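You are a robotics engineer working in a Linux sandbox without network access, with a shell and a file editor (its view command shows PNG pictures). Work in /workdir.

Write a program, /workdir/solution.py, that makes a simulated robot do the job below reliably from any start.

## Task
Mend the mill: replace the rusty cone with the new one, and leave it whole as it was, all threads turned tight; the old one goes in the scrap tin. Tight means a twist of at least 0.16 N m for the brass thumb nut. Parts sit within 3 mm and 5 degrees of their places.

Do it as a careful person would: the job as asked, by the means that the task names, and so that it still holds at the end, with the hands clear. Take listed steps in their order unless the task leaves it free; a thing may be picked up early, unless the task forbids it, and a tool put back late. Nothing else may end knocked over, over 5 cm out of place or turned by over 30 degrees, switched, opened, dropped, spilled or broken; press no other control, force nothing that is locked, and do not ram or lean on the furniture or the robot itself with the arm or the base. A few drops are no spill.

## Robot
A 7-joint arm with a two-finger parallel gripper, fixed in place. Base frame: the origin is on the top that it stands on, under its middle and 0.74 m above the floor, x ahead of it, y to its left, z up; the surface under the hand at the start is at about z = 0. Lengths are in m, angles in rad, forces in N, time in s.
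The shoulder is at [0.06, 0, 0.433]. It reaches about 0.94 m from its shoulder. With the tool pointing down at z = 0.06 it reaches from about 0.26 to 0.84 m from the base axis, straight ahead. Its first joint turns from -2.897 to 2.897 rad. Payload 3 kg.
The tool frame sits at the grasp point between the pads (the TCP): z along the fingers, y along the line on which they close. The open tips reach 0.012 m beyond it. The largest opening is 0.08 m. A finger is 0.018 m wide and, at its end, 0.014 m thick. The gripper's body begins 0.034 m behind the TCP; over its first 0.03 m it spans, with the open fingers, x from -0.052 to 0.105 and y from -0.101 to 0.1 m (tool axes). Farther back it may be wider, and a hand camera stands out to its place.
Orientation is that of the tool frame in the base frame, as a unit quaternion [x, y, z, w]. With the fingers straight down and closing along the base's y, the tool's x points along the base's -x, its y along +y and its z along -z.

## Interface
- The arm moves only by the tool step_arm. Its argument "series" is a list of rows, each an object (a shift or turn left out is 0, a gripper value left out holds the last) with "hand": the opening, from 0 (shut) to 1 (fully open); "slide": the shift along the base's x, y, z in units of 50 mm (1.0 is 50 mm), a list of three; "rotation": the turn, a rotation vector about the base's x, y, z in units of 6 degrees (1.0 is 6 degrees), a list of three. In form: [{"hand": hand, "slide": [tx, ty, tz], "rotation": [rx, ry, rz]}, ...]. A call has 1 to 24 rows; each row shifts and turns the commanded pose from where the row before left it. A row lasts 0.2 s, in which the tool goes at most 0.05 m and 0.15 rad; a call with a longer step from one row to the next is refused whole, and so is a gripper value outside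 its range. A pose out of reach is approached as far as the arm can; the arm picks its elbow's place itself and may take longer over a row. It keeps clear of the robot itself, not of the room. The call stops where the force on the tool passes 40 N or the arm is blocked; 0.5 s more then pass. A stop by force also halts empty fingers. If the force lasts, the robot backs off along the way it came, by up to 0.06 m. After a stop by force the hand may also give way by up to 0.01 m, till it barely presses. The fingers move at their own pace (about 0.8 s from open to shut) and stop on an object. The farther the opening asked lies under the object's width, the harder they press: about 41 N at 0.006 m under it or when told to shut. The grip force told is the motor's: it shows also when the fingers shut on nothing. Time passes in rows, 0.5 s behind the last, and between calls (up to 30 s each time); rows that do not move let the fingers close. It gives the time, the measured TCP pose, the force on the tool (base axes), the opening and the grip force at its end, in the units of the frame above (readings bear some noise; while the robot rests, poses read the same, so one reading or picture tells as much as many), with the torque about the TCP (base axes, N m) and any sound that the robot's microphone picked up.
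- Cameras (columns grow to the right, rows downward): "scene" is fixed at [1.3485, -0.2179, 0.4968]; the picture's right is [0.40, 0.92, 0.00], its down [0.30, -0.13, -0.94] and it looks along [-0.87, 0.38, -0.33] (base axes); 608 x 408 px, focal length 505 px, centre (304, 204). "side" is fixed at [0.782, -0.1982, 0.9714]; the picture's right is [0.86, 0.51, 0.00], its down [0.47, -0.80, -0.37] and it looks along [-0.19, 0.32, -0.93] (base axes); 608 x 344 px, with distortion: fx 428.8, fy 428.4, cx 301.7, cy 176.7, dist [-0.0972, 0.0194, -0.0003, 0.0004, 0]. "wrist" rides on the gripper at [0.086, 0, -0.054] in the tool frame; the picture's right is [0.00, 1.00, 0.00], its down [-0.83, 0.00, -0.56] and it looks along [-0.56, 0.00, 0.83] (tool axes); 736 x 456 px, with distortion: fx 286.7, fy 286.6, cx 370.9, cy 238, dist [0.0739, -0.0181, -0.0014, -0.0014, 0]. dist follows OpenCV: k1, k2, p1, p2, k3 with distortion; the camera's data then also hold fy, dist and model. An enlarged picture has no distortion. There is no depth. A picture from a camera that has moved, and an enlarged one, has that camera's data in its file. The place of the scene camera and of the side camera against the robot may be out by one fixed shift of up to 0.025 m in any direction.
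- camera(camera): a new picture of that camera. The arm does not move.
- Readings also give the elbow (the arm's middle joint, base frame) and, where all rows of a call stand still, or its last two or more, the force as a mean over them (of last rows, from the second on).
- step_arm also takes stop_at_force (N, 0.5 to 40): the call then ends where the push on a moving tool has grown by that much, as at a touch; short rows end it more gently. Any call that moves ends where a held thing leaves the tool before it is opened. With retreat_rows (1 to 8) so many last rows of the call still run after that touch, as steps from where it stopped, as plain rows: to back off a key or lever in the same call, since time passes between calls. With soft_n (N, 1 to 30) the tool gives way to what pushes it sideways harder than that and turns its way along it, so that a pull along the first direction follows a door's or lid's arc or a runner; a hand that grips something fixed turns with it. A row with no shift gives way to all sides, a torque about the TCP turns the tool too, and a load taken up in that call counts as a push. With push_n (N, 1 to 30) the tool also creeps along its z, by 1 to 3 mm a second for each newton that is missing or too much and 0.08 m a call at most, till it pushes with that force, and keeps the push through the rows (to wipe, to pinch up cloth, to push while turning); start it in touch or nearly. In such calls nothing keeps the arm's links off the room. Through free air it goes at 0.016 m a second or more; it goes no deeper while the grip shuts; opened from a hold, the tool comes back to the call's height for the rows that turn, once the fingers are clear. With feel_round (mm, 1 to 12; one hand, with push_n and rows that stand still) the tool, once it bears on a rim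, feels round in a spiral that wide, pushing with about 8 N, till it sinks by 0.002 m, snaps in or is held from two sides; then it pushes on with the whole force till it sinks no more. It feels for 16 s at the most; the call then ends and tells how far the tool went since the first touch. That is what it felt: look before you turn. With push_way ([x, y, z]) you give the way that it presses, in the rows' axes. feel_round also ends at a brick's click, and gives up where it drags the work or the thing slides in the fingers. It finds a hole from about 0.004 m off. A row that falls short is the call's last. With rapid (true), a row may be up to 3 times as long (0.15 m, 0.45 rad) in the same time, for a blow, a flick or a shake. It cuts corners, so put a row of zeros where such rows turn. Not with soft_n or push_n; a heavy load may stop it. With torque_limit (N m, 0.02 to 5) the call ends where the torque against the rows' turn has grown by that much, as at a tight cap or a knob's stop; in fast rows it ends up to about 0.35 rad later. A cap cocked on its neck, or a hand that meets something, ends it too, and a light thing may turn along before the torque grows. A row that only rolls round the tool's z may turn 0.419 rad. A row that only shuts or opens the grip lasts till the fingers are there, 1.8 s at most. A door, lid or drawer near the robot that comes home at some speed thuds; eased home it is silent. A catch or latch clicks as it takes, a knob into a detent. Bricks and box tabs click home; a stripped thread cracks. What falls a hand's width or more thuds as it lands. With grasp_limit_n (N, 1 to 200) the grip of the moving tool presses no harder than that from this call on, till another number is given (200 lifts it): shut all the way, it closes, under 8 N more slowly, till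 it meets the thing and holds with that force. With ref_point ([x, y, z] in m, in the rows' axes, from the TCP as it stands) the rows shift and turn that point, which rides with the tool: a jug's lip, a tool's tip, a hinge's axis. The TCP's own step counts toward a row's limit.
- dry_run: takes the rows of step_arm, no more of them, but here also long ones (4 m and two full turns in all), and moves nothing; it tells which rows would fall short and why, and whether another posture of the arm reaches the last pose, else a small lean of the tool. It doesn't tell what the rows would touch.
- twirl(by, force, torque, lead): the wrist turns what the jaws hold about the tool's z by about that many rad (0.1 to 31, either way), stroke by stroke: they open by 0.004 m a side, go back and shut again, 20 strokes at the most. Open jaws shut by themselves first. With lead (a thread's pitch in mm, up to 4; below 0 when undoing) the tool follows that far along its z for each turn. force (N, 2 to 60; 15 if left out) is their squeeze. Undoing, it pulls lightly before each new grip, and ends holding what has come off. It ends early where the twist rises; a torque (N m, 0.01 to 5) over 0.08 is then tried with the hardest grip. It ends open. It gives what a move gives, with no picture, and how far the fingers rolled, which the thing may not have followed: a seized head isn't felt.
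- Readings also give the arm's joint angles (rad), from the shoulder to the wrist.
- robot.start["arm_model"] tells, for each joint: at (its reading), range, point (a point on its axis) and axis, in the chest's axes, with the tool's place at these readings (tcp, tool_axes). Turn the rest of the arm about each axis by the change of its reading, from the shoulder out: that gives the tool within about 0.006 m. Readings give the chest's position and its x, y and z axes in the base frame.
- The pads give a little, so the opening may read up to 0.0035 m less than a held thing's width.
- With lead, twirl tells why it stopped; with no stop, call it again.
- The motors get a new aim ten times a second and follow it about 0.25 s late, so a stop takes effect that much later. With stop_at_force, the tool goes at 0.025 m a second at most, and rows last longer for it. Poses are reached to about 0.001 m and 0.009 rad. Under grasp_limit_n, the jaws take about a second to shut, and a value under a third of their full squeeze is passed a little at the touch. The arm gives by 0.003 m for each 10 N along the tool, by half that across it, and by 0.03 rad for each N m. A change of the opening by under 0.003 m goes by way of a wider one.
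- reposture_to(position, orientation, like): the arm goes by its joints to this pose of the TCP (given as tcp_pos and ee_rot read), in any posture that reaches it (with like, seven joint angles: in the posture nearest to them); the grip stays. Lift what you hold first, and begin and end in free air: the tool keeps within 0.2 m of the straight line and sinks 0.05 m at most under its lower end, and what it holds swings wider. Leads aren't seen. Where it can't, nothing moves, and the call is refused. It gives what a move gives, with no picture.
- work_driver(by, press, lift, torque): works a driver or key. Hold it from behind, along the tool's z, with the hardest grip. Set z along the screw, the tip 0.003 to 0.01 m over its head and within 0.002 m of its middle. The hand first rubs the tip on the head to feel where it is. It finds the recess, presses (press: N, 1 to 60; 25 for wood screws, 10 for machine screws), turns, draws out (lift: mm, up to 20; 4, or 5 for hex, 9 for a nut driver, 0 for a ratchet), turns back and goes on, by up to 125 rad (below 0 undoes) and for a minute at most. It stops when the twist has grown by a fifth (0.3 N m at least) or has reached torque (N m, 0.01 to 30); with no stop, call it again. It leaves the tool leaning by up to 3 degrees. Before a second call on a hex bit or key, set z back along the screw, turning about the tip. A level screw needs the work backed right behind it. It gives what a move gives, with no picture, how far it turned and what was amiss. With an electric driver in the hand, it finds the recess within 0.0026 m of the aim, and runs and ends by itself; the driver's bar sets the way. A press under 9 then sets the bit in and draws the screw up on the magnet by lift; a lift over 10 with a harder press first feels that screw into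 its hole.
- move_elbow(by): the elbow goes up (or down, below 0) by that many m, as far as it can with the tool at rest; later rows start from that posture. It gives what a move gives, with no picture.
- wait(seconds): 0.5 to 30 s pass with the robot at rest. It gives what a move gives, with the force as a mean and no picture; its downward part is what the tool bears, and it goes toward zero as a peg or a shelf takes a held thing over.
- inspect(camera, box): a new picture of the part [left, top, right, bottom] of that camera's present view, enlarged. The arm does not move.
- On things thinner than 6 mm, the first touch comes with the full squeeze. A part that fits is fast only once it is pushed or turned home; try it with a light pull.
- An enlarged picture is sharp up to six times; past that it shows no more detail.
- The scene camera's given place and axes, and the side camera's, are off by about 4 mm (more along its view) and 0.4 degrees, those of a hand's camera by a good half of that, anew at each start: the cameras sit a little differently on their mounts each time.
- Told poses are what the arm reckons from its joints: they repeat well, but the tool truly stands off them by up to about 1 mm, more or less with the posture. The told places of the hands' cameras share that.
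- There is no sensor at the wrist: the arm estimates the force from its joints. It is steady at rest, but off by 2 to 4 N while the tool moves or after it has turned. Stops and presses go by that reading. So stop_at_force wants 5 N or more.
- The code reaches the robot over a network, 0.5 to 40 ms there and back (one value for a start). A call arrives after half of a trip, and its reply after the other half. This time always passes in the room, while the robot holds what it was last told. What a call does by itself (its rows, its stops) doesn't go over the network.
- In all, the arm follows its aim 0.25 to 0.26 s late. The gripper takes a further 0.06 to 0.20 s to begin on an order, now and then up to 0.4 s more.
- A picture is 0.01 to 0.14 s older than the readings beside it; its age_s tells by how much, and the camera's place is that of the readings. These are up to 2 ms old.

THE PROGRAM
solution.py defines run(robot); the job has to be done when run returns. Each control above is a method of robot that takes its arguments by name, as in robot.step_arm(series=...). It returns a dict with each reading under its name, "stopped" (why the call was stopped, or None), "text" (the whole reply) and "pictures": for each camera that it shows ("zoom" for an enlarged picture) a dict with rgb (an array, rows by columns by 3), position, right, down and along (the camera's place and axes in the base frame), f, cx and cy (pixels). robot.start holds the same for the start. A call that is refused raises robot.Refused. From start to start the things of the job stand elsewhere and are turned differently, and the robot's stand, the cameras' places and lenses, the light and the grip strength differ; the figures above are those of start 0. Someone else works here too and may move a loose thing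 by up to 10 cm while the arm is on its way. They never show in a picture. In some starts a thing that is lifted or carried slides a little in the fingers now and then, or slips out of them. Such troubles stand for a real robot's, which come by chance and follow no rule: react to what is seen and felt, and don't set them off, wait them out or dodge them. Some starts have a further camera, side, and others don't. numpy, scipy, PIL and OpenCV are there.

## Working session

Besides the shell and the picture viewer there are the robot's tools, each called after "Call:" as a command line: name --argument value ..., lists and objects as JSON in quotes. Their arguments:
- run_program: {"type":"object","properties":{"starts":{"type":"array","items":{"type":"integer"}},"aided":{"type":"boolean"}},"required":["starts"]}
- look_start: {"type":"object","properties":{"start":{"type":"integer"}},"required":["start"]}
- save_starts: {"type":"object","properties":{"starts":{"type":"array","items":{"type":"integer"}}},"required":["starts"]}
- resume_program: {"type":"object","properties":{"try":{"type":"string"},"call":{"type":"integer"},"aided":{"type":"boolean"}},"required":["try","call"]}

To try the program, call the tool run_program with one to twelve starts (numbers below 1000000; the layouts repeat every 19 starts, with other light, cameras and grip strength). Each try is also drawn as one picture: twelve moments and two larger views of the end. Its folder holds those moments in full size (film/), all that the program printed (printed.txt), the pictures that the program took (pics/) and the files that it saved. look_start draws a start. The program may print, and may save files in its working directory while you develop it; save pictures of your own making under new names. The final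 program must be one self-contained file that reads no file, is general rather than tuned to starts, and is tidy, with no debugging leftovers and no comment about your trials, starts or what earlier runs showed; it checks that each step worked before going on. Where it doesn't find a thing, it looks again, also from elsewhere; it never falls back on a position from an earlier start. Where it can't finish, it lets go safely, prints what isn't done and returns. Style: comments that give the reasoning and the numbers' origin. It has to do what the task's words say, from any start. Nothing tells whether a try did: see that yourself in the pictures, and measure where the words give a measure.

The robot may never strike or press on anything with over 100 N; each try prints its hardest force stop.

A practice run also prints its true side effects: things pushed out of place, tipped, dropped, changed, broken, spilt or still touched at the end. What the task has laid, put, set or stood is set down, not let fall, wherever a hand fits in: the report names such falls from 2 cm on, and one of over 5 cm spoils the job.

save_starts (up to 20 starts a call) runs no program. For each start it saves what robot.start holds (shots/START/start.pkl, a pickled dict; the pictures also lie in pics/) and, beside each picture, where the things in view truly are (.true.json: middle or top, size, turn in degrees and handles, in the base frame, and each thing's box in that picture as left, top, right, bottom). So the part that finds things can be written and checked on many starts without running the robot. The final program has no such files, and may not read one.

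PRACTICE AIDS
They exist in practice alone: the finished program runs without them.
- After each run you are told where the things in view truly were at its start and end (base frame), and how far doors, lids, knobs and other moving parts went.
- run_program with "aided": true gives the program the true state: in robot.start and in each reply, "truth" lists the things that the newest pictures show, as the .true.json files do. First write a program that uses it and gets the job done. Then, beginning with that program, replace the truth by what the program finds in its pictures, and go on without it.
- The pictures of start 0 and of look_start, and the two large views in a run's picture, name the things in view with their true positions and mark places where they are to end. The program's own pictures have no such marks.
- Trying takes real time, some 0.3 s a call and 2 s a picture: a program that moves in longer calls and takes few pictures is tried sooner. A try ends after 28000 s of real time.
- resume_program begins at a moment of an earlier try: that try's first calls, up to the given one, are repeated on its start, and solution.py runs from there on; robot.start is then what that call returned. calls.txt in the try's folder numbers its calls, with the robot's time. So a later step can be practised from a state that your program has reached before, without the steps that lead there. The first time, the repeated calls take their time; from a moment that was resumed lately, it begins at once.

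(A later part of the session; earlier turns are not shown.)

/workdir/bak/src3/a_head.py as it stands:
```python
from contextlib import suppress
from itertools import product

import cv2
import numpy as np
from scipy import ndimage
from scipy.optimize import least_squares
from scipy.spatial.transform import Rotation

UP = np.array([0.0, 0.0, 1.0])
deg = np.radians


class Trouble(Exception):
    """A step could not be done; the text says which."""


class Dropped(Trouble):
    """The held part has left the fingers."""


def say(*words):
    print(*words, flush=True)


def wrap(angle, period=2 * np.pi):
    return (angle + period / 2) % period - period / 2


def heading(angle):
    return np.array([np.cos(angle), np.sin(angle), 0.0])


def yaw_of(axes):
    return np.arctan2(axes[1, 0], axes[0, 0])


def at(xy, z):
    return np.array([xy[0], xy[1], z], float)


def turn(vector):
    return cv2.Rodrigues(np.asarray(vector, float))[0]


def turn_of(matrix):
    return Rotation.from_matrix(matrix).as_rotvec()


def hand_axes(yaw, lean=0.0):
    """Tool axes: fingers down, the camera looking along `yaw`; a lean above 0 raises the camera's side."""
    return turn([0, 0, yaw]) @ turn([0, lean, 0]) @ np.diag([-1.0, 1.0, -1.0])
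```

```bash
cd /workdir && cat src/h_job.py
```

```text
# ---------------------------------------------------------------------------------------------
# The job
# ---------------------------------------------------------------------------------------------

ROLLS = np.array([1.3, -0.8, -2.9])     # ends and middle of the last joint's range, kept 0.7 rad off its stops
STROKE = ROLLS[0] - ROLLS[2]
LEAD = PITCH * STROKE / (2 * np.pi)
BACK = 0.05                             # how far the fingers are drawn back from a part that they have stood up


class Job:
    def __init__(self, robot):
        self.robot, self.arm = robot, Arm(robot)
        self.eyes, self.kin = Eyes(robot, self.arm), self.arm.kin
        self.parts = make_parts()
        self.nut, self.crank, self.lid, self.hopper, self.rusty, self.new, self.tin, self.body = self.parts
        self.mill, self.mill_yaw, self.table, self.hold = None, 0.0, None, None

    # ----- Getting about -----

    def wound(self, yaw, place):
        """The same direction, with the whole turns that bring the last joint nearest to its middle."""
        middle = self.kin.bearing(place) - ROLLS[1]
        return middle + wrap(yaw - middle)

    def in_mill(self, part):
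        return part.foot is not None and np.linalg.norm((part.foot - self.mill)[:2]) < 0.008

    def others(self, but):
        return [part for part in self.parts if part is not but and part.foot is not None]

    def solids(self, but, mill=True):
        """The upright cylinders that the hand has to miss; without the mill's own if the hand works on it."""
        return [solid for part in self.others(but) if mill or not self.in_mill(part) for solid in part.cylinders()]

    def judge(self, hold, foot, yaw, solids):
        """The room of hand and forearm with the part at `foot`, and the joints' margin; both 0 where that can't be done.

        The room is a cautious one, below 0 over the leaflet's foot. Its face, which leans back by 27 degrees, is the limit.
        """
        tcp = hold.tcp(foot, yaw)
        postures = [self.kin.posture(at(tcp, z), yaw, hold.lean) for z in (tcp[2], TALL)]
        if any(q is None for q in postures) or headroom(tcp[2], hold.lean) < 0:
            return 0.0, 0.0
        hand, forearm = hand_balls(tcp, yaw, hold.lean, hold.opening), self.kin.forearm(postures[0])
        room, limit = (min(self.table.clearance(*balls, solids, slope) for balls in (hand, forearm)) for slope in (0.0, 0.4))
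        if limit < 0 or np.any(forearm[0][:, 2] < forearm[1] + 0.01):
            return 0.0, 0.0
        return room, min(map(self.kin.margin, postures))

    def travel(self, place, yaw, lean=0.0):
        """Straight up, then across to above `place`, as low as lets the hand and its load clear everything."""
        arm, hangs = self.arm, self.hold.hangs if self.arm.holding else 0.0
        legs = [(*arm.aim[:2], arm.yaw, arm.lean), (*place[:2], yaw, lean)]
        if abs(lean - arm.lean) > 0.01 and abs(yaw - arm.yaw) > 0.5:        # only the upright hand can turn all round
            legs[1:1] = [(*leg[:3], 0.0) for leg in legs if abs(leg[3]) > 0.01]
        way = np.vstack([np.linspace(start, end, 12) for start, end in zip(legs, legs[1:])])
        height = max(0.245, SPINDLE_TOP + 0.008 + hangs)
        if np.abs(way[:, 3]).max() > deg(47):       # the wrist then hangs lower than the fingers
            height = TALL + 0.1
        elif (self.table.lookup(self.table.air, way).min() < 0.09
              or min(self.table.clearance(*hand_balls(at(pose, height), *pose[2:], 0.05), []) for pose in way) < 0.02):
            height = TALL + max(0.02, hangs)
        if arm.aim[2] < height - 0.002:
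            arm.move(at(arm.aim, height), speed=0.08)
        for leg in legs[1:]:
            arm.move(at(leg, height), *leg[2:])
            arm.raise_elbow()

    def within_reach(self, place):
        """The nearest place at which the hand can turn all round: 0.4 to 0.66 m from the shoulder's axis."""
        distance = np.clip(np.linalg.norm((place - self.kin.shoulder)[:2]), 0.4, 0.66)
        return at(self.kin.shoulder + distance * heading(self.kin.bearing(place)), place[2])

    def stand_over(self, place):
        self.travel(self.within_reach(place), self.kin.bearing(place))
        return self.arm.aim

    def attempt(self, action):
        """Gives what the action gives; False, with the hand back up, if the empty hand is blocked on its way."""
        try:
            return action()
        except Blocked:
            if self.arm.holding:
                raise
            self.arm.move(at(self.arm.aim, TALL + 0.05), speed=0.05)
            return False

    def orbit(self, place):
        """Three enlarged pictures of that place, taken at a slant of 40 degrees from three sides."""
        arm, pictures, height = self.arm, [], TALL + 0.02
        arm.move(at(arm.aim, max(arm.aim[2], height)))
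        for yaw in self.kin.bearing(place) - ROLLS[1] + np.array([1.8, 0, -1.8]):
            arm.move(self.within_reach(at(place, height) - 0.67 * (height - place[2]) * heading(yaw)), yaw, 0.0)
            arm.raise_elbow()
            pictures.append(self.eyes.zoom(ring(place + UP * 0.02, 0.07), 0.01, finest=1700))
        return pictures

    def all_round(self, place, take):
        """Three pictures from that place, which between them see all sides."""
        arm, pictures = self.arm, []
        arm.move(place, lean=0.0)
        yaws = self.kin.bearing(place) - ROLLS
        for yaw in sorted(yaws, reverse=bool(arm.yaw > yaws[1])):
            arm.roll(yaw - arm.yaw, pace=0.25)
            pictures.append(take())
        if place[2] > TALL:
            arm.raise_elbow()
        return pictures

    # ----- Finding things -----

    def find_mill(self):
        """Its blue lid marks it. Look round from where the hand is, then from over other parts of the table."""
        arm = self.arm
        for place in [arm.aim] + [at(self.kin.shoulder + 0.5 * heading(way), 0.42) for way in (0, 0.7, -0.7)]:
            pictures = self.all_round(place, self.eyes.look)
            for foot, _ in sightings(pictures, LID_EDGES[::3], upright(0), at(place, self.lid.seat), 0.55, 0.004, 30):
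                self.mill, self.views = at(foot, 0), []
                arm.move(at(foot, arm.aim[2]), self.wound(arm.yaw, foot))
                if self.calibrate(0.29):
                    return
                arm.move(at(foot, 0.42))
        raise Trouble("the mill was not found")

    def calibrate(self, height):
        """Look at the mill from all sides at this height; this fixes its axis and the camera's error."""
        outline = ring(self.mill + UP * self.lid.seat, 0.046), ring(self.mill + UP * 0.19, 0.015)
        self.views += self.all_round(at(self.mill, height), lambda: self.eyes.zoom(np.vstack(outline), 0.012))
        axis = self.eyes.calibrate(self.views, self.mill + UP * self.nut.seat, self.mill + UP * self.lid.seat)
        if axis is None:
            return False
        self.mill = self.body.foot = at(axis, 0)
        self.mill_yaw = best_yaw(self.views[:3], CRANK_ARM, self.mill + UP * self.crank.seat)
        for part in self.parts[:5]:
            part.foot, part.yaw = self.mill + UP * part.seat, self.mill_yaw
        return True

    def blanked(self, pictures, but=None):
        """The pictures without the things whose places are known. The tin stays, as things may lie in it."""
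        for picture in pictures:
            for hull in [hull for part in self.others(but) if part is not self.tin for hull in part.hulls()]:
                picture.blank(hull)
        return pictures

    def standing(self, part, pictures, centre, reach):
        """Likely poses (foot, axes) of a part that stands on the table, best first."""
        edges, step, cap = part.edges[::3], 0.003, 30
        if part is self.tin:
            edges, step, cap = TIN_OUTLINE, 0.006, 20
        elif part.edges is CONE_BORE:
            edges, step, cap = CONE_BORE[::2], 0.002, 120
        found = sightings(pictures, edges, upright(part.turns), centre, reach, step, cap, count=30)
        return [pose for pose in found if self.table.lookup(self.table.top, pose[0])][:2]

    def survey(self):
        """Find and measure the mill, map the table, and find the tin and the new cone on it."""
        self.find_mill()
        pictures = self.all_round(at(self.mill, 0.42), self.eyes.look)
        self.body.yaw = best_yaw(pictures, BODY_EDGES, self.mill, np.pi / 2)
        self.table = Table(self.mill, self.blanked(pictures))
        for part in (self.tin, self.new):
            for foot, axes in self.standing(part, pictures, self.mill, 0.48)[:1]:
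                part.foot, part.yaw = foot, yaw_of(axes)
            self.find(part, lambda: self.glance(part), self.mill)
        self.table.update([self.tin, self.new])
        self.travel(self.mill, self.kin.bearing(self.mill) - ROLLS[1])
        self.arm.fingers(0.05)
        if not self.calibrate(0.215):
            raise Trouble("the mill could not be measured")

    def close_look(self, part, place, pictures):
        """The pose of the part at that place, in a list, from the pictures and three more; empty if it isn't there."""
        slanted = self.orbit(place)
        found = locate(pictures + (slanted if place[2] > 0.05 else self.blanked(slanted, part)), part.shape, place, 0.03, 0.0035)
        log('   close look', part.name, place, [round(pose[0], 2) for pose in found[:3]])
        # The part itself shows some 0.7 of its outline; another part, taken for it, less than 0.5.
        return [(foot, axes) for share, foot, axes in found[:1] if share > 0.53]

    def whereabouts(self, part, place):
        """Poses at which a part lost near `place` may be. When they are used up it looks again, farther and farther off."""
        steps = [i * heading(0) + j * heading(np.pi / 3) for i, j in product(range(-2, 3), repeat=2)]
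        spindle, seen = part is not self.tin and not (part is self.new and self.in_mill(self.rusty)), []
        for centre in at(place, 0) + 0.2 * np.array(sorted(steps, key=np.linalg.norm)):
            if self.table.lookup(self.table.signed(self.table.top), centre) < -0.05:
                continue
            pictures = self.all_round(at(self.stand_over(centre), 0.33), lambda: self.eyes.zoom(ring(centre, 0.15), 0))
            if part is self.tin:
                yield from self.standing(part, self.blanked(pictures, part), centre, 0.15)
                continue
            if spindle and np.linalg.norm(centre - self.mill) < 0.1:
                # What falls near the spindle mostly lands on it again, in reach of the usual grip; the hopper maybe askew.
                spindle, foot = False, self.mill + UP * (NUT_REST if part is self.nut else part.seat)
                if part is self.hopper:
                    yield from self.close_look(part, foot, pictures)
                yield foot, turn(UP * (best_yaw(pictures, CRANK_ARM, foot) if part is self.crank else part.yaw))
            for share, foot, axes in locate(self.blanked(pictures, part), part.shape, centre, 0.15, 0.012)[:3]:
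                middle = foot + axes @ part.shape.middle
                if share > 0.47 and all(np.linalg.norm(middle - other) > 0.025 for other in seen):
                    seen.append(middle)
                    for pose in self.close_look(part, at(middle, TIN_FLOOR * self.in_tin(middle)), pictures):
                        yield pose
                        seen.pop()      # it is there, but the hand failed: look at it anew from the next place

    def find(self, part, confirm, place=None):
        """Try `confirm` with the part where it was last seen, then wherever it may be.

        A part that has fallen over, or that the usual grip can't get at, is first stood up in a clear place.
        """
        for _ in range(5):
            if part.foot is not None:
                if self.attempt(confirm):
                    return
                place = part.foot
            say("looking for the", part.name)
            for foot, axes in self.whereabouts(part, place):
                tilt = np.arccos(min(axes[2, 2], 1))
                part.foot, part.yaw = foot, yaw_of(axes)
                log('   pose', part.name, foot, 'tilt %.0f' % np.degrees(tilt)); tr(self.arm, part.name)
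                if part is self.rusty and self.in_tin(foot + axes @ part.shape.middle):
                    return
                if tilt < deg(5) and self.attempt(confirm):
                    return
                if part.shape and (tilt >= deg(5) or not self.in_mill(part)) and self.rescue(part, foot, axes):
                    break
            else:
                break
        part.foot = None
        raise Trouble("the %s was not found in a pose in which it can be taken" % part.name)

    def glance(self, part):
        """Look at a thing from above; True if it is where it is taken to be."""
        self.stand_over(part.foot)
        return self.eyes.check(part, 0.015)

    # ----- Picking up and setting down -----

    def roomiest(self, hold, foot, options, solids):
        """Of these (yaw, cost) for the hand with the part at `foot`, the best for room and for the joints; or None."""
        ranked = []
        for yaw, cost in options:
            yaw = self.wound(yaw, foot)
            room, ease = self.judge(hold, foot, yaw, solids)
            if ease:
                ranked.append((min(room, 0.025) + 0.04 * min(ease, 0.6) - 0.002 * cost, yaw, room))
        log('   best yaw', hold.part.name, ranked and np.round(max(ranked), 3))
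        return max(ranked)[1] if ranked else None

    def way_to_grip(self, hold, foot, yaw, solids):
        """The hand's yaw for taking a part in that pose: the usual one if there is room, else the roomiest; or None."""
        if hold.part.turns:
            options = [(yaw + turned, turned / 2) for turned in (0, np.pi)]
        else:
            options = [(yaw - hold.part.twist + turned, turned and 3) for turned in np.arange(24) * deg(15)]
        return self.roomiest(hold, foot, options, solids)

    def pick(self, part, lean):
        """Take the part from where it is taken to be. False if it isn't there, or if the hand has no room."""
        arm, hold, solids = self.arm, Hold(part, lean), self.solids(part, not self.in_mill(part))
        yaw = self.way_to_grip(hold, part.foot, part.yaw, solids)
        if yaw is None:
            return False
        self.travel(hold.tcp(part.foot, yaw), yaw, lean)
        arm.fingers(hold.opening)
        # Loose things get moved, so look on the way down: from 0.1 m, then with the tips just clear of it.
        for above, span in () if self.in_mill(part) else ((0.1, 0.012), (0.035, 0.004)):
            arm.move(hold.tcp(part.foot, yaw) + UP * above, yaw, speed=0.1)
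            seen = part.yaw
            if not self.eyes.check(part, span):
                return False
            yaw += part.yaw - seen
            if not self.judge(hold, part.foot, yaw, solids)[1]:
                return False
< truncated lines 276-372 >
...part, table, solids, ranked = hold.part, self.table, self.solids(hold.part), []
        feet = grid(self.mill, 0.34, 0.015).reshape(-1, 3)
        feet = feet[table.lookup(table.room, feet) > 0.02]
        feet = feet[table.lookup(table.air, np.linspace(feet, self.mill, 12)).min(0) > 0.04]
        # Near the mill is best, but away from the table's edge and from the cone, which a nudge would topple.
        merit = 0.1 * np.minimum(table.lookup(table.room, feet), 0.08) - 0.06 * np.linalg.norm(feet - self.mill, axis=1)
        if self.new.foot is not None and not self.in_mill(self.new):
            merit += 0.07 * np.minimum(np.linalg.norm(feet - self.new.foot, axis=1), 0.18)
        for way in start + wrap(np.arange(12) * deg(30)):
            tcps = hold.tcp(feet, way)
            room = np.min([table.clearance(*hand_balls(places, way, hold.lean, hold.opening + 0.01), solids)
                           for places in (tcps, tcps - BACK * hand_axes(way, hold.lean)[:, 2])], 0)
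            room = np.minimum(room, table.standing_room(part, feet, way + hold.twist, solids) - 0.005)
            # The joints are at ease with the wrist (0.2 m behind the TCP) 0.42 to 0.7 m from the shoulder's axis.
            wrists = tcps - 0.2 * hand_axes(way, hold.lean)[:, 2] - self.kin.shoulder
            strain = np.maximum(np.abs(np.linalg.norm(wrists[:, :2], axis=1) - 0.56) - 0.14, 0)
            yaws = self.wound(way, feet.T)
            # A short way without turning the hand keeps the load over the mill's edges for the least time.
            scores, room = merit - 0.2 * strain - 0.008 * np.abs(yaws - start), np.minimum(room, 0.025)
            fits = (room > 0.008) & (strain < 0.08) & (np.abs(self.kin.bearing(feet.T) - yaws - ROLLS[1]) < STROKE / 2)
            ranked += [(scores[i] + room[i], room[i], i, yaws[i]) for i in np.flatnonzero(fits)]
        # The forearm and the joints are slow to judge, and can only lower a score: so take the best first.
        best, place, usual = -np.inf, None, Hold(part, part.grip.lean)
        for score, room, i, yaw in sorted(ranked, reverse=True)[:600]:
            if score <= best:
                break
            left, ease = self.judge(hold, feet[i], yaw, solids)
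            score -= max(room - left, 0) + 0.04 * max(0.4 - ease, 0)
            if (score > best and left > 0.008 and ease > 0.2
                    and self.way_to_grip(usual, feet[i], yaw + hold.twist, solids) is not None):
                best, place = score, (feet[i], yaw)
        return place

    def park(self):
        """Stand the held part on the table."""
        for _ in range(3):
            place = self.parking_place(self.hold, self.arm.yaw)
            if not place:
                break
            if self.set_down(*place):
                return True
            self.table.block(place[0])
        raise Trouble("there is no room to set down the %s" % self.hold.part.name)

    def carry(self, part, deliver, lean=None):
        """Take a part and deliver it, again if it slips out on the way. Gives what `deliver` gives."""
        lost = None
        for _ in range(6):
            try:
                if not self.arm.holding:
                    self.find(part, lambda: self.pick(part, part.grip.lean if lean is None else lean), lost)
                return deliver() if self.arm.holding else True
            except Dropped:
                say("the", part.name, "slipped out of the fingers")
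                st(self.arm, 'DROP')
                part.yaw, lost = self.arm.yaw + self.hold.twist, self.hold.foot(self.arm.p, self.arm.yaw)
        raise Trouble("the %s keeps slipping out of the fingers" % part.name)

    # ----- The scrap tin -----

    def in_tin(self, point):
        return self.tin.foot is not None and np.all(np.abs((point - self.tin.foot) @ turn(UP * self.tin.yaw)) < (0.055, 0.045, 0.035))

    def tin_place(self, hold):
        """A place on the tin's floor, as near its middle as the arm's reach allows, and the hand's yaw; or None."""
        tin, ranked = self.tin, []
        inward = -heading(self.kin.bearing(tin.foot))
        for shift in (0.0, 0.024):      # the floor's shorter half is 0.052 m, the cone's radius 0.018 m
            foot = at(tin.foot + shift * inward, TIN_FLOOR)
            for yaw in self.kin.bearing(foot) - np.linspace(ROLLS[0], ROLLS[2], 15):
                room, ease = self.judge(hold, foot, yaw, self.solids(hold.part))
                if room > 0.005:
                    ranked.append((min(room, 0.03) + 0.04 * min(ease, 0.7) - 0.2 * shift, tuple(foot), yaw))
        return (np.array(max(ranked)[1]), max(ranked)[2]) if ranked else None

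    def into_tin(self):
        """Stand the held cone in the tin. False if the tin isn't where it was, or too far for this hold."""
        place = self.tin_place(self.hold)
        if place:
            self.travel(self.hold.tcp(*place), place[1], self.hold.lean)
            place = self.eyes.check(self.tin, 0.015) and self.tin_place(self.hold)
        return bool(place) and self.set_down(*place)

    def scrap(self):
        """Take the rusty cone out, with the lean of the hand that the tin's place asks for, and stand it in the tin."""
        for _ in range(3):
            leans = [lean for lean in deg([0, -15, -30]) if self.tin_place(Hold(self.rusty, lean))]
            if not leans:
                raise Trouble("the hand has no room at the tin")
            if self.carry(self.rusty, self.into_tin, leans[0]):
                return
            self.carry(self.rusty, self.park)
            self.find(self.tin, lambda: self.glance(self.tin))
            self.table.update([self.tin])
        raise Trouble("the rusty cone could not be set down in the tin")

    # ----- Work on the mill -----

    def thread(self, seat):
        """Lower the held part down the spindle, turned as it was, till its foot bears at that height."""
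        arm, hold, part = self.arm, self.hold, self.hold.part
        turns = np.arange(part.turns or 24) * 2 * np.pi / (part.turns or 24)
        options = [(self.mill_yaw - hold.twist + turned, 8 * bool(turned and not part.turns)) for turned in turns]
        yaw = self.roomiest(hold, at(self.mill, seat), options, self.solids(part, mill=False))
        if yaw is None:
            return False
        above, height = hold.tcp(at(self.mill, SPINDLE_TOP + part.depth + 0.003), yaw), seat + hold.grip[2]
        self.travel(above, yaw, hold.lean)
        arm.move(above, speed=0.08)
        arm.settle(above)
        felt = np.inf
        for _ in range(4):
            if arm.p[2] < height + 0.005 or not arm.touch(height + 0.004, force=7, speed=0.008):
                arm.touch(height - 0.008)
            st(arm, 'lower'); log('   above seat %.4f' % (arm.p[2] - height))
            # A part that has slid down in the fingers is seated with the hand still high: it sinks no more.
            if arm.p[2] < height + 0.0015 or felt - 0.0015 < arm.p[2] < height + part.depth - 0.003:
                self.let_go(seat)
                return True
            felt = arm.p[2]
            arm.feel_round(10)
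            st(arm, 'feel'); log('   above seat %.4f' % (arm.p[2] - height))
        arm.line(at(above, arm.p[2] + 0.002), yaw, speed=0.02)
        return False

    def height_of(self, part):
        """The height of the foot of the topmost part, felt with a finger tip on each side of the spindle."""
        arm, top, middle = self.arm, part.seat + part.height, self.kin.bearing(self.mill) - ROLLS[1]
        arm.move(at(arm.aim, max(arm.aim[2], top + 0.03)), speed=0.05)
        arm.move(at(self.mill, top + 0.03), middle + wrap(self.mill_yaw - middle, np.pi / 2), 0.0)
        arm.fingers(0.022)      # the square's corners pass between the tips, and the 0.03 m knobs don't
        arm.touch(top + TIPS - 0.006)
        height = part.seat + arm.p[2] - TIPS - top
        st(arm, 'top'); log('   above seat %.4f' % (height - part.seat), part.name)
        arm.move(arm.aim + UP * 0.002, speed=0.02)
        return height

    def square_cone(self):
        """The cone turns freely. Pinch its square, which stands out of the lid, to face the crank's way."""
        arm = self.arm
        yaw = arm.yaw + wrap(self.mill_yaw - arm.yaw, np.pi / 2)
        for askew in (0.0, 0.5, -0.5):      # pads that meet the corners don't turn it
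            arm.roll(yaw + askew - arm.yaw)
            flats = abs(arm.fingers(0, 20) - 0.013) < 0.0012
            st(arm, 'square'); tr(arm, 'new cone')
            if flats:
                arm.roll(yaw - arm.yaw, pace=0.2)
            arm.fingers(0.024)
            if flats:
                return True
        return False

    def mount(self):
        """Put the held part on its seat, and make sure that it is there."""
        part = self.hold.part
        if not self.thread(part.seat):
            return False
        if part is self.crank:
            self.arm.move(at(self.mill, 0.215), speed=0.05)
            part.yaw = best_yaw([self.eyes.zoom(np.vstack(part.hulls()), 0.01)], CRANK_ARM, self.mill + UP * part.seat)
            log('   crank yaw', np.degrees(wrap(part.yaw - self.mill_yaw))); tr(self.arm, 'crank')
            return abs(wrap(part.yaw - self.mill_yaw)) < deg(3.5) and abs(self.height_of(part) - part.seat) < 0.002
        # The lid lies right only on a seated hopper, and the square shows only on a seated cone.
        return part is not self.lid or (abs(self.height_of(part) - part.seat) < 0.002 and self.square_cone())

    def build(self):
        """Put the parts on the spindle. What doesn't seat comes off again, with the part that it sits on."""
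        stack, level = [self.new, self.hopper, self.lid, self.crank], 0
        for _ in range(14):
            if self.carry(stack[level], self.mount):
                level += 1
                if level == len(stack):
                    return
                continue
            say("the", stack[level].name, "did not seat")
            self.carry(stack[level], self.park)
            if level > 1:
                level -= 1
                self.carry(stack[level], self.park)
        raise Trouble("the %s does not seat" % stack[level].name)

    def nut_is_free(self):
        """Try the gripped nut with a light pull: 3 mm of the arm's give are 10 N."""
        arm, start, height = self.arm, self.arm.aim, self.arm.p[2]
        arm.line(at(start, height + 0.003), speed=0.01)
        st(arm, 'pull')
        if arm.p[2] > height + 0.002:
            return True
        arm.line(start, speed=0.02)
        return False

    def grip_nut(self, foot, roll, squeeze):
        """Take a new grip on the nut, whose foot is at that height, with the last joint at `roll`."""
        arm = self.arm
        arm.fingers(0.038)
        arm.roll(self.kin.bearing(self.mill) - roll - arm.yaw)
        arm.move(at(self.mill, foot + self.nut.grip.point[2]), speed=0.03)
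        arm.settle(arm.aim, 0.001)
        if abs(arm.fingers(0, squeeze) - self.nut.grip.width) > 0.003:
            raise Trouble("the fingers did not find the nut")

    def unscrew(self):
        """Note how low the tight nut sits, then turn it off, stroke by stroke, and end holding it."""
        arm, nut = self.arm, self.nut
        foot = self.tight = self.height_of(nut)
        for stroke in range(14):
            self.grip_nut(foot, ROLLS[0], 30 if stroke else 200)
            arm.roll(STROKE, LEAD)
            foot = min(foot + LEAD, NUT_REST)
            if foot > NUT_REST - 0.001 and self.nut_is_free():
                arm.fingers(0)
                self.hold, arm.holding, nut.foot = Hold(nut, 0.0), nut, None
                return
        raise Trouble("the nut did not come off")

    def screw_on(self):
        """Set the nut on the spindle and run it down with a light grip, which slips at some 0.2 N m."""
        arm, nut = self.arm, self.nut
        for _ in range(3):
            if self.carry(nut, lambda: self.thread(NUT_REST)):
                break
            self.carry(nut, self.park)
        else:
            raise Trouble("the nut does not go on the spindle")
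        foot = NUT_REST
        for _ in range(3):
            while foot > self.tight - LEAD / 2:
                self.grip_nut(max(foot, self.tight), ROLLS[2], 15)
                arm.roll(-STROKE, -LEAD, pace=0.3)
                foot -= LEAD
            arm.fingers(0.038)
            foot = self.height_of(nut)
            if foot < self.tight + 0.0006:
                return
        raise Trouble("the nut does not run down the thread")

    def tighten(self):
        """Turn slowly with a hard grip till the twist has twice in a row risen to 0.3 N m at once."""
        arm, proofs = self.arm, 0
        for _ in range(8):
            # The arm's estimate of the twist drifts least at this end of the last joint's range.
            self.grip_nut(self.tight, ROLLS[2], 200)
            yaw = arm.yaw
            arm.roll(-1.2, pace=0.05, torque_limit=0.3)
            st(arm, 'tighten'); tr(arm, 'nut', 'crank'); log('   rolled', yaw - arm.yaw, arm.reply['wrist_torque'])
            proofs = proofs + 1 if "torque" in (arm.reply["stopped"] or "") and yaw - arm.yaw < 0.6 else 0
            if proofs == 2:
                arm.fingers(0.045)
                if abs(self.height_of(self.nut) - self.tight) < 0.0006:
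                    return
        raise Trouble("the nut did not come tight")

    # ----- The steps -----

    def take_apart(self):
        self.unscrew()
        for part in (self.nut, self.crank, self.lid, self.hopper):
            self.carry(part, self.park)

    def steps(self):
        return [("finding the mill, the tin and the new cone", self.survey),
                ("taking off the nut, the crank, the lid and the hopper", self.take_apart),
                ("putting the rusty cone in the tin", self.scrap),
                ("fitting the new cone, the hopper, the lid and the crank", self.build),
                ("screwing the nut on", self.screw_on),
                ("tightening the nut", self.tighten)]

    def stand_clear(self):
        """Set down what is held, failing that right where the hand is, and take the open hand up and away."""
        arm = self.arm
        with suppress(Trouble, self.robot.Refused):
            if arm.holding:
                self.park()
        with suppress(Trouble, self.robot.Refused):
            if arm.holding:
                arm.touch(0.0, speed=0.01)
        with suppress(Trouble, self.robot.Refused):
            arm.fingers(arm.gap + 0.012)
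            arm.move(at(arm.aim, max(arm.aim[2], 0.35)), speed=0.08)


def run(robot):
    job = Job(robot)
    steps = job.steps()
    try:
        while steps:
            steps[0][1]()
            steps.pop(0)
        say("The mill is mended, its nut is tight, and the rusty cone is in the tin.")
    except (Trouble, robot.Refused) as trouble:
        say("Stopped: %s. Not done: %s." % (trouble, "; ".join(words for words, _ in steps)))
    job.stand_clear()
```

```bash
cd /workdir && sed -n 274,375p src/h_job.py
```

```text
            if not self.judge(hold, part.foot, yaw, solids)[1]:
                return False
        hold.twist = part.twist = wrap(part.yaw - yaw)
        return self.grasp(hold, hold.tcp(part.foot, yaw), yaw)

    def grasp(self, hold, tcp, yaw):
        """Come down on the part and shut the fingers. False if they land on something or read another width."""
        arm = self.arm
        arm.move(tcp + UP * 0.035, yaw, speed=0.1)
        if arm.touch(tcp[2], force=8, speed=0.015):
            st(arm, 'touched')
            if arm.p[2] > tcp[2] + 0.006:
                return False
            tcp = at(tcp, arm.p[2] + 0.002)
        arm.settle(tcp)
        if abs(arm.fingers(0) - hold.width) > min(0.003, hold.width / 2):
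            st(arm, 'width')
            arm.fingers(hold.opening)
            return False
        self.hold, arm.holding, hold.part.foot = hold, hold.part, None
        return True

    def rescues(self, part, foot, axes):
        """Ways (yaw, hold when taken, hold when set down) to stand up a part in any pose; the best first.

        The fingers close along the level line about which it has tipped, so leaning the hand back stands it up.
        """
        way, count, plans = np.arctan2(axes[1, 2], axes[0, 2]), 2, []
        if abs(axes[2, 2]) > np.cos(deg(7)):
            way, count = yaw_of(axes), 4 if part.turns else 12
        leans, solids = deg(np.arange(-70, 81, 2.5)), self.solids(part)
        for yaw in self.wound(way + np.arange(count) * 2 * np.pi / count, foot):
            tilt, local = np.arctan2(axes[:, 2] @ heading(yaw), axes[2, 2]), turn(-UP * yaw) @ axes
            twist = yaw_of(turn([0, -tilt, 0]) @ local)     # the part's turn against the hand, once it stands
            grip = part.spare_grip(tilt, twist)
            point = turn([0, tilt, 0]) @ grip.point
            point[2] = max(point[2], 0.0155 - foot[2])      # a leaning finger's corner reaches 0.015 m down
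            hull = part.shape.points @ local.T - point
            for lean in leans[np.abs(wrap(leans - tilt - grip.lean)) <= grip.slack]:
                first = Hold(part, lean, grip._replace(point=point))
                room, ease = self.judge(first, foot, yaw, solids)
                for last in leans if ease else ():
                    swing, left = turn([0, last - lean, 0]), abs(wrap(tilt + last - lean))
                    height = max(-(hull @ swing[2]).min(), 0.015)
                    # It has to fall upright; failing that it is turned onto its side, or only moved to a clear place.
                    rests = min(abs(left - abs(tilt)), abs(left - np.pi / 2)) < deg(4)
                    if (left < part.shape.rights or rests) and headroom(height, last) > 0:
                        then = Hold(part, last, grip._replace(point=at(swing @ point, height)), twist)
                        then.hangs = np.linalg.norm(hull, axis=1).max()
                        cost = left + (left > part.shape.rights) + 0.15 * (abs(lean - part.grip.lean) + abs(last - part.grip.lean))
                        plans.append((cost - 15 * min(room, 0.02) - 0.5 * min(ease, 0.6), yaw, first, then))
        return [plan[1:] for plan in sorted(plans, key=lambda plan: plan[0])]

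    def rescue(self, part, foot, axes):
        """Take a part that leans, lies or is hemmed in, and stand it up in a clear place. False if it wasn't taken."""
        arm, tried = self.arm, []
        for yaw, first, then in self.rescues(part, foot, axes):
            if len(tried) == 8 or any(abs(then.lean - lean) < deg(8) and abs(yaw - way) < 0.1 for way, lean in tried):
                continue
            tried.append((yaw, then.lean))
            log('   askew', part.name, 'yaw, lean, last', np.degrees([yaw, first.lean, then.lean]), first.tcp(foot, yaw), then.grip)
            if self.parking_place(then, yaw):
                break
        else:
            return False

        def take():
            tcp = first.tcp(foot, yaw)
            self.travel(tcp, yaw, first.lean)
            arm.fingers(first.opening + 0.006)
            arm.move(tcp + UP * 0.06, speed=0.1)
            return self.grasp(then, tcp, yaw)

        if not self.attempt(take):
            return False
        self.park()
        arm.move(arm.aim - BACK * arm.R[:, 2], speed=0.03)      # out along the fingers: the part may lean on them
        return True

    def let_go(self, height):
        """Open the fingers round a part that stands at this height, and note where it does."""
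        arm, part = self.arm, self.hold.part
        part.foot, part.yaw = at(self.hold.foot(arm.p, arm.yaw), height), arm.yaw + self.hold.twist
        arm.fingers(self.hold.opening)

    def set_down(self, foot, yaw):
        """Stand the held part at that place, with the hand at that yaw. False if something is in the way."""
        arm, hold = self.arm, self.hold
        tcp = hold.tcp(foot, yaw)
        self.travel(tcp, yaw, hold.lean)
        arm.move(tcp + UP * 0.05)
        if arm.touch(tcp[2] + hold.part.depth + 0.005, force=8, speed=0.02) or not arm.touch(tcp[2] - 0.012):
            return False
        self.let_go(foot[2])
        return True

    def parking_place(self, hold, start):
        """A place on bare wood and a yaw of the hand, where the held part and the hand both have room; or None."""
        part, table, solids, ranked = hold.part, self.table, self.solids(hold.part), []
        feet = grid(self.mill, 0.34, 0.015).reshape(-1, 3)
        feet = feet[table.lookup(table.room, feet) > 0.02]
        feet = feet[table.lookup(table.air, np.linspace(feet, self.mill, 12)).min(0) > 0.04]
```

```bash
cd /workdir && cat src/a_head.py src/b_arm.py src/e_parts.py
```

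```text
from contextlib import suppress
from itertools import product
from typing import NamedTuple

import cv2
import numpy as np
from scipy import ndimage
from scipy.optimize import least_squares
from scipy.spatial.transform import Rotation

UP = np.array([0.0, 0.0, 1.0])
deg = np.radians


class Trouble(Exception):
    """A step could not be done; the text says which."""


class Blocked(Trouble):
    """A move did not arrive."""


class Dropped(Trouble):
    """The held part has left the fingers."""


def say(*words):
    print(*words, flush=True)


def wrap(angle, period=2 * np.pi):
    return (angle + period / 2) % period - period / 2


def heading(angle):
    return np.array([np.cos(angle), np.sin(angle), 0.0])


def yaw_of(axes):
    return np.arctan2(axes[1, 0], axes[0, 0])


def at(xy, z):
    return np.array([xy[0], xy[1], z], float)


def turn(vector):
    return cv2.Rodrigues(np.asarray(vector, float))[0]


def turn_of(matrix):
    return Rotation.from_matrix(matrix).as_rotvec()


def hand_axes(yaw, lean=0.0):
    """Tool axes: fingers down, the camera looking along `yaw`; a lean above 0 raises the camera's side."""
    return turn([0, 0, yaw]) @ turn([0, lean, 0]) @ np.diag([-1.0, 1.0, -1.0])


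# ---------------------------------------------------------------------------------------------
# The arm
# ---------------------------------------------------------------------------------------------

class Kinematics:
    """The arm's own model, used to judge reach and to keep the elbow up."""

    def __init__(self, start):
        model = start["arm_model"]
        origin, axes = np.array(start["chest position"]), np.array(start["chest axes"]).T
        self.zero = np.array(model["at"])
        self.low, self.high = np.array(model["range"]).T
        self.points = origin + np.array(model["point"]) @ axes.T
        self.axes = np.array(model["axis"]) @ axes.T
        self.axes /= np.linalg.norm(self.axes, axis=1)[:, None]
        self.tcp = origin + axes @ model["tcp"]
        self.tool = axes @ np.array(model["tool_axes"]).T
        self.shoulder = self.points[0]

    def bearing(self, p):
        return np.arctan2(p[1] - self.shoulder[1], p[0] - self.shoulder[0])

    def forward(self, q):
        """TCP, tool axes, and each joint's point and axis at the joint angles q."""
        R, t, points, axes = np.eye(3), np.zeros(3), [], []
        for point, axis, angle in zip(self.points, self.axes, q - self.zero):
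            points.append(R @ point + t)
            axes.append(R @ axis)
            step = turn(axis * angle)
            t = t + R @ (point - step @ point)
            R = R @ step
        return R @ self.tcp + t, R @ self.tool, np.array(points), np.array(axes)

    def posture(self, p, yaw, lean=0.0):
        """Elbow-up joint angles for a pose, or None. `yaw` counts whole turns: the last joint follows it."""
        goal, bearing = hand_axes(yaw, lean), self.bearing(p)
        roll = bearing - yaw
        q = np.array([bearing, 0.3, 0.0, 2.1, -lean * np.sin(roll), 0.7 + 0.7 * lean * np.cos(roll), roll])
        stiff = np.array([1.0, 1.0, 0.15, 1.0, 0.7, 1.0, 1.0])      # the third joint swings the elbow out
        for _ in range(40):
            tcp, axes, points, joints = self.forward(q)
            error = np.r_[p - tcp, 0.3 * cv2.Rodrigues(goal @ axes.T)[0].ravel()]
            if np.abs(error).max() < 3e-4:
                return q if self.margin(q) > 0.1 else None
            J = np.vstack([np.cross(joints, tcp - points).T, 0.3 * joints.T]) * stiff
            step = stiff * (J.T @ np.linalg.solve(J @ J.T + 2e-4 * np.eye(6), error))
            q = q + step * min(1.0, 0.4 / np.abs(step).max())
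        return None

    def forearm(self, q):
        """Middles and radii of balls along the forearm, and round its housing, which stands out along the sixth axis."""
        _, _, points, axes = self.forward(q)
        housing = points[4] + 0.07 * axes[5] - np.outer([0, 0.1], axes[4])
        return np.vstack([np.linspace(points[4], points[3], 5), housing]), np.array([0.07] * 5 + [0.066, 0.05])

    def margin(self, q):
        """Least distance of a joint from its stop; an almost straight elbow (0.5 rad) counts as one."""
        return min((q - self.low).min(), (self.high - q).min(), q[3] - 0.5)


class Arm:
    """Moves to absolute poses. The robot takes shifts of its commanded pose, so that is tracked here."""

    def __init__(self, robot):
        self.robot, self.kin = robot, Kinematics(robot.start)
        self.holding = None
        self.read(robot.start)
        self.sync()

    def read(self, reply):
        self.reply = reply
        self.p = np.array(reply["tcp_pos"])
        self.R = Rotation.from_quat(reply["ee_rot"]).as_matrix()
        self.q = np.array(reply["joint angles"])
        self.gap = reply["finger_gap"]
        self.force = np.array(reply.get("mean force", reply["ft_force"]))
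        return reply

    def sync(self):
        """Take the measured pose for the commanded one, as the robot does after a stop."""
        self.aim, self.aim_R = self.p.copy(), self.R
        guess = self.q[0] + self.q[2] * np.cos(self.q[1]) - self.q[6]
        self.yaw = guess + wrap(np.arctan2(-self.R[0, 1], self.R[1, 1]) - guess)
        self.lean = np.arctan2(self.R[2, 0], -self.R[2, 2])

    def send(self, poses, **options):
        """Run through the poses (place, axes), a row each. True if the last one was reached."""
        rows = []
        for p, R in poses:
            rows.append({"slide": ((p - self.aim) / 0.05).tolist(),
                         "rotation": (turn_of(R @ self.aim_R.T) / deg(6)).tolist()})
            self.aim, self.aim_R = p, R
        stopped = False
        for first in range(0, len(rows), 24):
            reply = self.read(self.robot.step_arm(series=rows[first:first + 24], **options))
            stopped = bool(reply["stopped"]) or "out of reach" in reply["text"]
            if stopped:
                break
        off = np.linalg.norm(self.p - self.aim) > 0.004 or np.linalg.norm(turn_of(self.R @ self.aim_R.T)) > 0.04
        if stopped or off:
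            self.sync()
        self.check_hold()
        return not (stopped or off)

    def check_hold(self):
        # The thinnest thing held is the hopper's rim, which reads 4 mm.
        if self.holding and (self.gap < 0.002 or "left the tool" in (self.reply["stopped"] or "")):
            name, self.holding = self.holding, None
            raise Dropped(name)

    def line(self, p, yaw=None, lean=None, speed=0.15, eased=True, **options):
        """One straight move; eased moves start and end gently. True if it arrived."""
        p = np.array(p, float)
        start, end = np.r_[self.aim, self.yaw, self.lean], np.r_[p, self.yaw, self.lean]
        end[3:] = [old if new is None else new for old, new in zip(end[3:], (yaw, lean))]
        way, askew = end - start, turn_of(self.aim_R @ hand_axes(*start[3:]).T)     # a stop can leave the hand askew
        # A row lasts 0.2 s and may turn 0.15 rad; an eased move peaks at pi / 2 of its mean pace.
        angle = np.linalg.norm(way[3:]) + np.linalg.norm(askew)
        rows = max(np.linalg.norm(way[:3]) / min(0.2 * speed, 0.03), angle / 0.085, 1)
        share = np.linspace(0, 1, int(np.ceil(rows)) + 1)[1:]
        if eased:
            share = (1 - np.cos(np.pi * share)) / 2
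        steps = start + share[:, None] * way
        self.yaw, self.lean = end[3:]
        return self.send([(step[:3], turn((1 - s) * askew) @ hand_axes(*step[3:])) for s, step in zip(share, steps)], **options)

    def move(self, p, yaw=None, lean=None, speed=0.15):
        """A straight move through free air, which has to arrive."""
        yaw, lean = self.yaw if yaw is None else yaw, self.lean if lean is None else lean
        for _ in range(3):
            if self.line(p, yaw, lean, speed):
                return
            if any(words in (self.reply["stopped"] or "") for words in ("force", "on something")):
                raise Blocked("the arm met something on its way")
            if self.p[2] > 0.24:
                self.raise_elbow(0.0)
        raise Blocked("the arm cannot reach %s" % np.round(p, 3))

    def raise_elbow(self, slack=0.5):
        """The elbow wanders as the hand turns and travels; bring it back up, the hand staying in place."""
        q = self.kin.posture(self.aim, self.yaw, self.lean)
        if q is None or np.abs(q - self.q).max() <= slack:
            return
        yaw, lean, aim = self.yaw, self.lean, self.aim
        try:
            self.read(self.robot.reposture_to(position=aim.tolist(), like=q.tolist(),
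                                              orientation=Rotation.from_matrix(hand_axes(yaw, lean)).as_quat().tolist()))
        except self.robot.Refused:
            return
        self.sync()
        self.check_hold()
        self.line(aim, yaw, lean)

    def settle(self, p, tolerance=0.0005):
        """Friction leaves the TCP up to 1 mm off its aim; nudge it till it is near enough."""
        p = np.array(p, float)
        for _ in range(4):
            error = p - self.p
            if np.linalg.norm(error[:2]) < tolerance and abs(error[2]) < 0.0008:
                break
            self.aim = p - 0.6 * error
            self.send([(p, self.aim_R)])

    def touch(self, z, force=5.0, speed=0.005):
        """Down to z or to a touch; True at a touch. At 5 mm/s the 0.25 s lag of a stop costs about 1 mm."""
        return not self.line(at(self.aim, z), speed=speed, eased=False, stop_at_force=force)

    def feel_round(self, push):
        """Press straight down with `push` N and let the robot feel for the hole within 4 mm."""
        self.read(self.robot.step_arm(series=[{}] * 3, push_n=push, push_way=[0, 0, -1], feel_round=4))
        self.sync()
        self.check_hold()

    def roll(self, angle, rise=0.0, pace=0.4, **options):
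        """Turn the upright hand about its own axis, in rows of `pace` rad."""
        share = np.linspace(0, 1, int(np.ceil(abs(angle) / pace)) + 1)[1:]
        poses = [(self.aim + UP * rise * s, turn(UP * angle * s) @ self.aim_R) for s in share]
        self.yaw += angle
        return self.send(poses, **options)

    def fingers(self, gap, squeeze=200):
        self.holding = None
        self.read(self.robot.step_arm(series=[{"hand": float(np.clip(gap / 0.08, 0, 1))}], grasp_limit_n=squeeze))
        return self.gap


# ---------------------------------------------------------------------------------------------
# The mill's parts. Sizes and heights (m) were measured on the mill; they are the make's, not a place's.
# ---------------------------------------------------------------------------------------------

TIPS = 0.0125           # how far the finger tips reach past the TCP
SPINDLE_TOP = 0.185
NUT_REST = 0.182        # the foot of the loose nut, where it rests on the thread's start
TIN_FLOOR = 0.004
PITCH = 0.00125         # the spindle's thread is an M8


def wall(radius, low, high, cue, count=48):
    """A cylinder's outline: the near half of its lower edge and the far half of its upper edge."""
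    return Edges.circle(low, radius, cue, 1, count) + Edges.circle(high, radius, cue, -1, count)


def frame(half_x, half_y, z, cue, side=0, share=0.7, count=6):
    """A rectangle's sides, without the corners."""
    corners = np.array([[1, -1, 1], [1, 1, 1], [-1, 1, 1], [-1, -1, 1]]) * [half_x, half_y, z]
    sides = [Edges.line(a + (b - a) * (1 - share) / 2, b - (b - a) * (1 - share) / 2, cue, side, count)
             for a, b in zip(corners, np.roll(corners, -1, 0))]
    return sum(sides[1:], sides[0])


def bar(start, end, half, low, high, cue):
    """The outline of a flat bar along x."""
    sides = [Edges.line((a, y, z), (b, y, z), cue, side, 12)
             for a, b, y in ((start, end, -half), (end, start, half)) for z, side in ((low, 1), (high, -1))]
    return sum(sides[1:], sides[0])


NUT_TOP = Edges.circle(0.0153, 0.01455, BRASS, -1) + Edges.circle(0.016, 0.00415, DARK, 0, 24)
NUT_EDGES = NUT_TOP + Edges.circle(0.006, 0.01455, BRASS, 1)
CRANK_ARM = bar(0.021, 0.05, 0.0065, 0.0005, 0.0045, DARK)
CRANK_HUB = wall(0.015, 0.001, 0.0148, DARK)
LID_EDGES = wall(0.046, 0.007, 0.008, BLUE, 72)
HOPPER_EDGES = (wall(0.044, 0.032, 0.047, BRASS, 72) + Edges.circle(0.047, 0.0423, ANY, 1, 72)
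                + Edges.circle(0.034, 0.0423, ANY, -1, 72) + Edges.circle(0.007, 0.015, ANY, -1, 24))
CONE_BORE = Edges.circle(0.09, 0.0042, DARK, 0, 32)
TIN_OUTLINE = frame(0.063, 0.053, 0.004, BLUE, 1) + frame(0.064, 0.054, 0.029, BLUE, -1)
TIN_EDGES = frame(0.064, 0.054, 0.029, STEEL, count=8)
BODY_EDGES = frame(0.075, 0.075, 0.012, ANY, count=10) + frame(0.059, 0.059, 0.078, ANY, count=10)


def drum(cue, *profile, x=0.0):
    """A convex body of revolution through the points (height, radius)."""
    return cue, np.vstack([ring((x, 0, height), radius) for height, radius in profile])


def tipped(*angles):
    return [(0, angle, 0) for angle in angles]


# A fallen part stands, leans on something, or lies on its side or its back: these are its likely tilts in degrees.
NUT_SHAPE = Shape(tipped(0, 25, 90, 180), 35,
                  [drum(BRASS, (0, 0.0072), (0.006, 0.0072)), drum(BRASS, (0.006, 0.0146), (0.016, 0.0146))],
                  top=[(DARK, 0.016, 0.0042)], underside=[(DARK, 0, 0.0042), (ANY, 0, 0.0072)])
CRANK_SHAPE = Shape(tipped(0, -20, 20, 165) + [(angle, 0, 0) for angle in (-90, 90)], 35,
                    [drum(DARK, (0, 0.015), (0.016, 0.015)),
                     (DARK, np.array(list(product((0, 0.08), (-0.0065, 0.0065), (0, 0.005))))),
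                     drum(ANY, (0.008, 0.012), (0.03, 0.012), (0.038, 0.006), x=0.072)])
LID_SHAPE = Shape(tipped(0, 15, 33, 165, 180), 82,
                  [drum(BLUE, (0, 0.0385), (0.006, 0.0385)), drum(BLUE, (0.006, 0.0457), (0.0085, 0.0457)),
                   drum(BLUE, (0.0085, 0.015), (0.023, 0.015))],
                  top=[(DARK, 0.023, 0.0105), (ANY, 0.023, 0.015)],
                  underside=[(DARK, 0.006, 0.0105), (ANY, 0, 0.0355), (ANY, 0, 0.0385)])
HOPPER_SHAPE = Shape(tipped(0, 11, 28, 47, 66, 180), 25,
                     [drum(BRASS, (0, 0.03), (0.01, 0.03)), drum(BRASS, (0.012, 0.02), (0.032, 0.044), (0.047, 0.044))],
                     top=[(ANY, 0.047, 0.0423)])
CONE_SHAPE = Shape(tipped(0, 20, 75, 97), 20,
                   [drum(ANY, (0, 0.0177), (0.003, 0.0177), (0.027, 0.0092)), drum(ANY, (0.027, 0.0092), (0.074, 0.0092)),
                    drum(ANY, (0.074, 0.0075), (0.09, 0.0075))],
                   top=[(DARK, 0.09, 0.0042)], underside=[(DARK, 0, 0.0042)])


def block(half_x, half_y, height):
    """Five upright cylinders that cover a box: one in the middle and one in each corner."""
    corner = 0.3 * min(half_x, half_y)
    return [(0, 0, min(half_x, half_y) + 0.002, height)] + [(i * (half_x - corner), j * (half_y - corner), 1.42 * corner, height)
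                                                            for i in (-1, 1) for j in (-1, 1)]


class Grip(NamedTuple):
    """A way to hold a part."""
    point: np.ndarray       # the TCP, from the foot of the standing part, in axes that turn with the hand
    width: float            # the opening that is read on it
    opening: float          # of the fingers as they come down round it
    lean: float = 0.0       # of the hand against the part's axis
    slack: float = np.pi    # how far that lean may differ


class Part:
    """A thing of the job, and where it is now.

    solids: upright cylinders (x, y, radius, height) that contain it, the one that is gripped first.
    turns: how many of its yaws look alike (0: round).  seat: the height of its foot in the mill.
    """

    def __init__(self, name, solids, edges, shape=None, grip=None, turns=0, seat=0.0):
        self.name, self.solids, self.edges, self.shape = name, np.array(solids), edges, shape
        self.grip, self.turns, self.seat, self.height = grip, turns, seat, solids[0][3]
        self.depth = grip and self.height - grip.point[2] + TIPS    # it can slide this far in the fingers, then it is lost
        self.foot, self.yaw, self.twist = None, 0.0, 0.0

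    def spare_grip(self, tilt, twist):
        """The grip for standing it up from that tilt, where it is turned by `twist` against the hand."""
        if self.shape is CONE_SHAPE:        # nearer its weight
            return self.grip._replace(point=UP * 0.062)
        if self.shape is CRANK_SHAPE and abs(np.sin(twist)) > 0.6:      # its arm is in a finger's way at the hub
            return Grip(0.072 * heading(twist) + UP * 0.024, 0.0235, 0.04)
        if self.shape is LID_SHAPE and abs(tilt) > np.pi / 2:       # the thin wall on its underside
            return Grip(np.array([0, -0.037, -0.0075]), 0.004, 0.014, np.pi, deg(62))
        return self.grip

    def cylinders(self):
        """Its solids in the room, as (x, y, radius, top)."""
        return [(*(self.foot + turn(UP * self.yaw) @ (x, y, 0))[:2], radius, self.foot[2] + height)
                for x, y, radius, height in self.solids]

    def hulls(self):
        """The same as clouds of points."""
        return [np.vstack([ring((x, y, z), radius, 12) for z in (self.foot[2], top)]) for x, y, radius, top in self.cylinders()]


class Hold:
    """How a part sits in the hand: with the hand at `lean` it stands, turned by `twist` against the hand."""

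    def __init__(self, part, lean, grip=None, twist=0.0):
        self.part, self.lean, self.twist = part, lean, twist
        self.grip, self.width, self.opening = (grip or part.grip)[:3]
        self.hangs = self.grip[2] + part.depth      # below the TCP, at the most

    def tcp(self, foot, yaw):
        return foot + turn(UP * yaw) @ self.grip

    def foot(self, tcp, yaw):
        return tcp - turn(UP * yaw) @ self.grip


def make_parts():
    # Each grip keeps the finger tips 1.5 mm or more off what lies below.
    # The hopper is wider than the hand opens. Its rim is pinched, with a lean that keeps the palm off the spindle.
    # A cone is held by its round shaft, as deep as the palm allows over the spindle.
    cone = [(0, 0, 0.01, 0.09), (0, 0, 0.018, 0.027)], CONE_BORE, CONE_SHAPE, Grip(UP * 0.075, 0.018, 0.034)
    crank = [(0, 0, 0.015, 0.016), (0.026, 0, 0.011, 0.005), (0.046, 0, 0.011, 0.005), (0.072, 0, 0.013, 0.04)]
    body = block(0.075, 0.075, 0.012) + block(0.06, 0.06, 0.08) + [(0, 0, 0.005, SPINDLE_TOP)]
    return (Part("nut", [(0, 0, 0.015, 0.016)], NUT_EDGES, NUT_SHAPE, Grip(UP * 0.014, 0.029, 0.045), seat=0.174),
            Part("crank", crank, CRANK_HUB + CRANK_ARM, CRANK_SHAPE, Grip(UP * 0.014, 0.029, 0.045), turns=1, seat=0.157),
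            Part("lid", [(0, 0, 0.015, 0.023), (0, 0, 0.046, 0.009)], LID_EDGES, LID_SHAPE,
                 Grip(UP * 0.023, 0.029, 0.048, slack=deg(16)), seat=0.134),
            Part("hopper", [(0, 0, 0.044, 0.047)], HOPPER_EDGES, HOPPER_SHAPE,
                 Grip(np.array([0.0018, -0.0425, 0.0475]), 0.004, 0.016, deg(45), deg(21)), seat=0.093),
            Part("rusty cone", *cone, seat=0.083),
            Part("new cone", *cone, seat=0.083),
            Part("tin", block(0.066, 0.056, 0.03), TIN_EDGES, turns=2),
            Part("mill", body, BODY_EDGES, turns=4))
```

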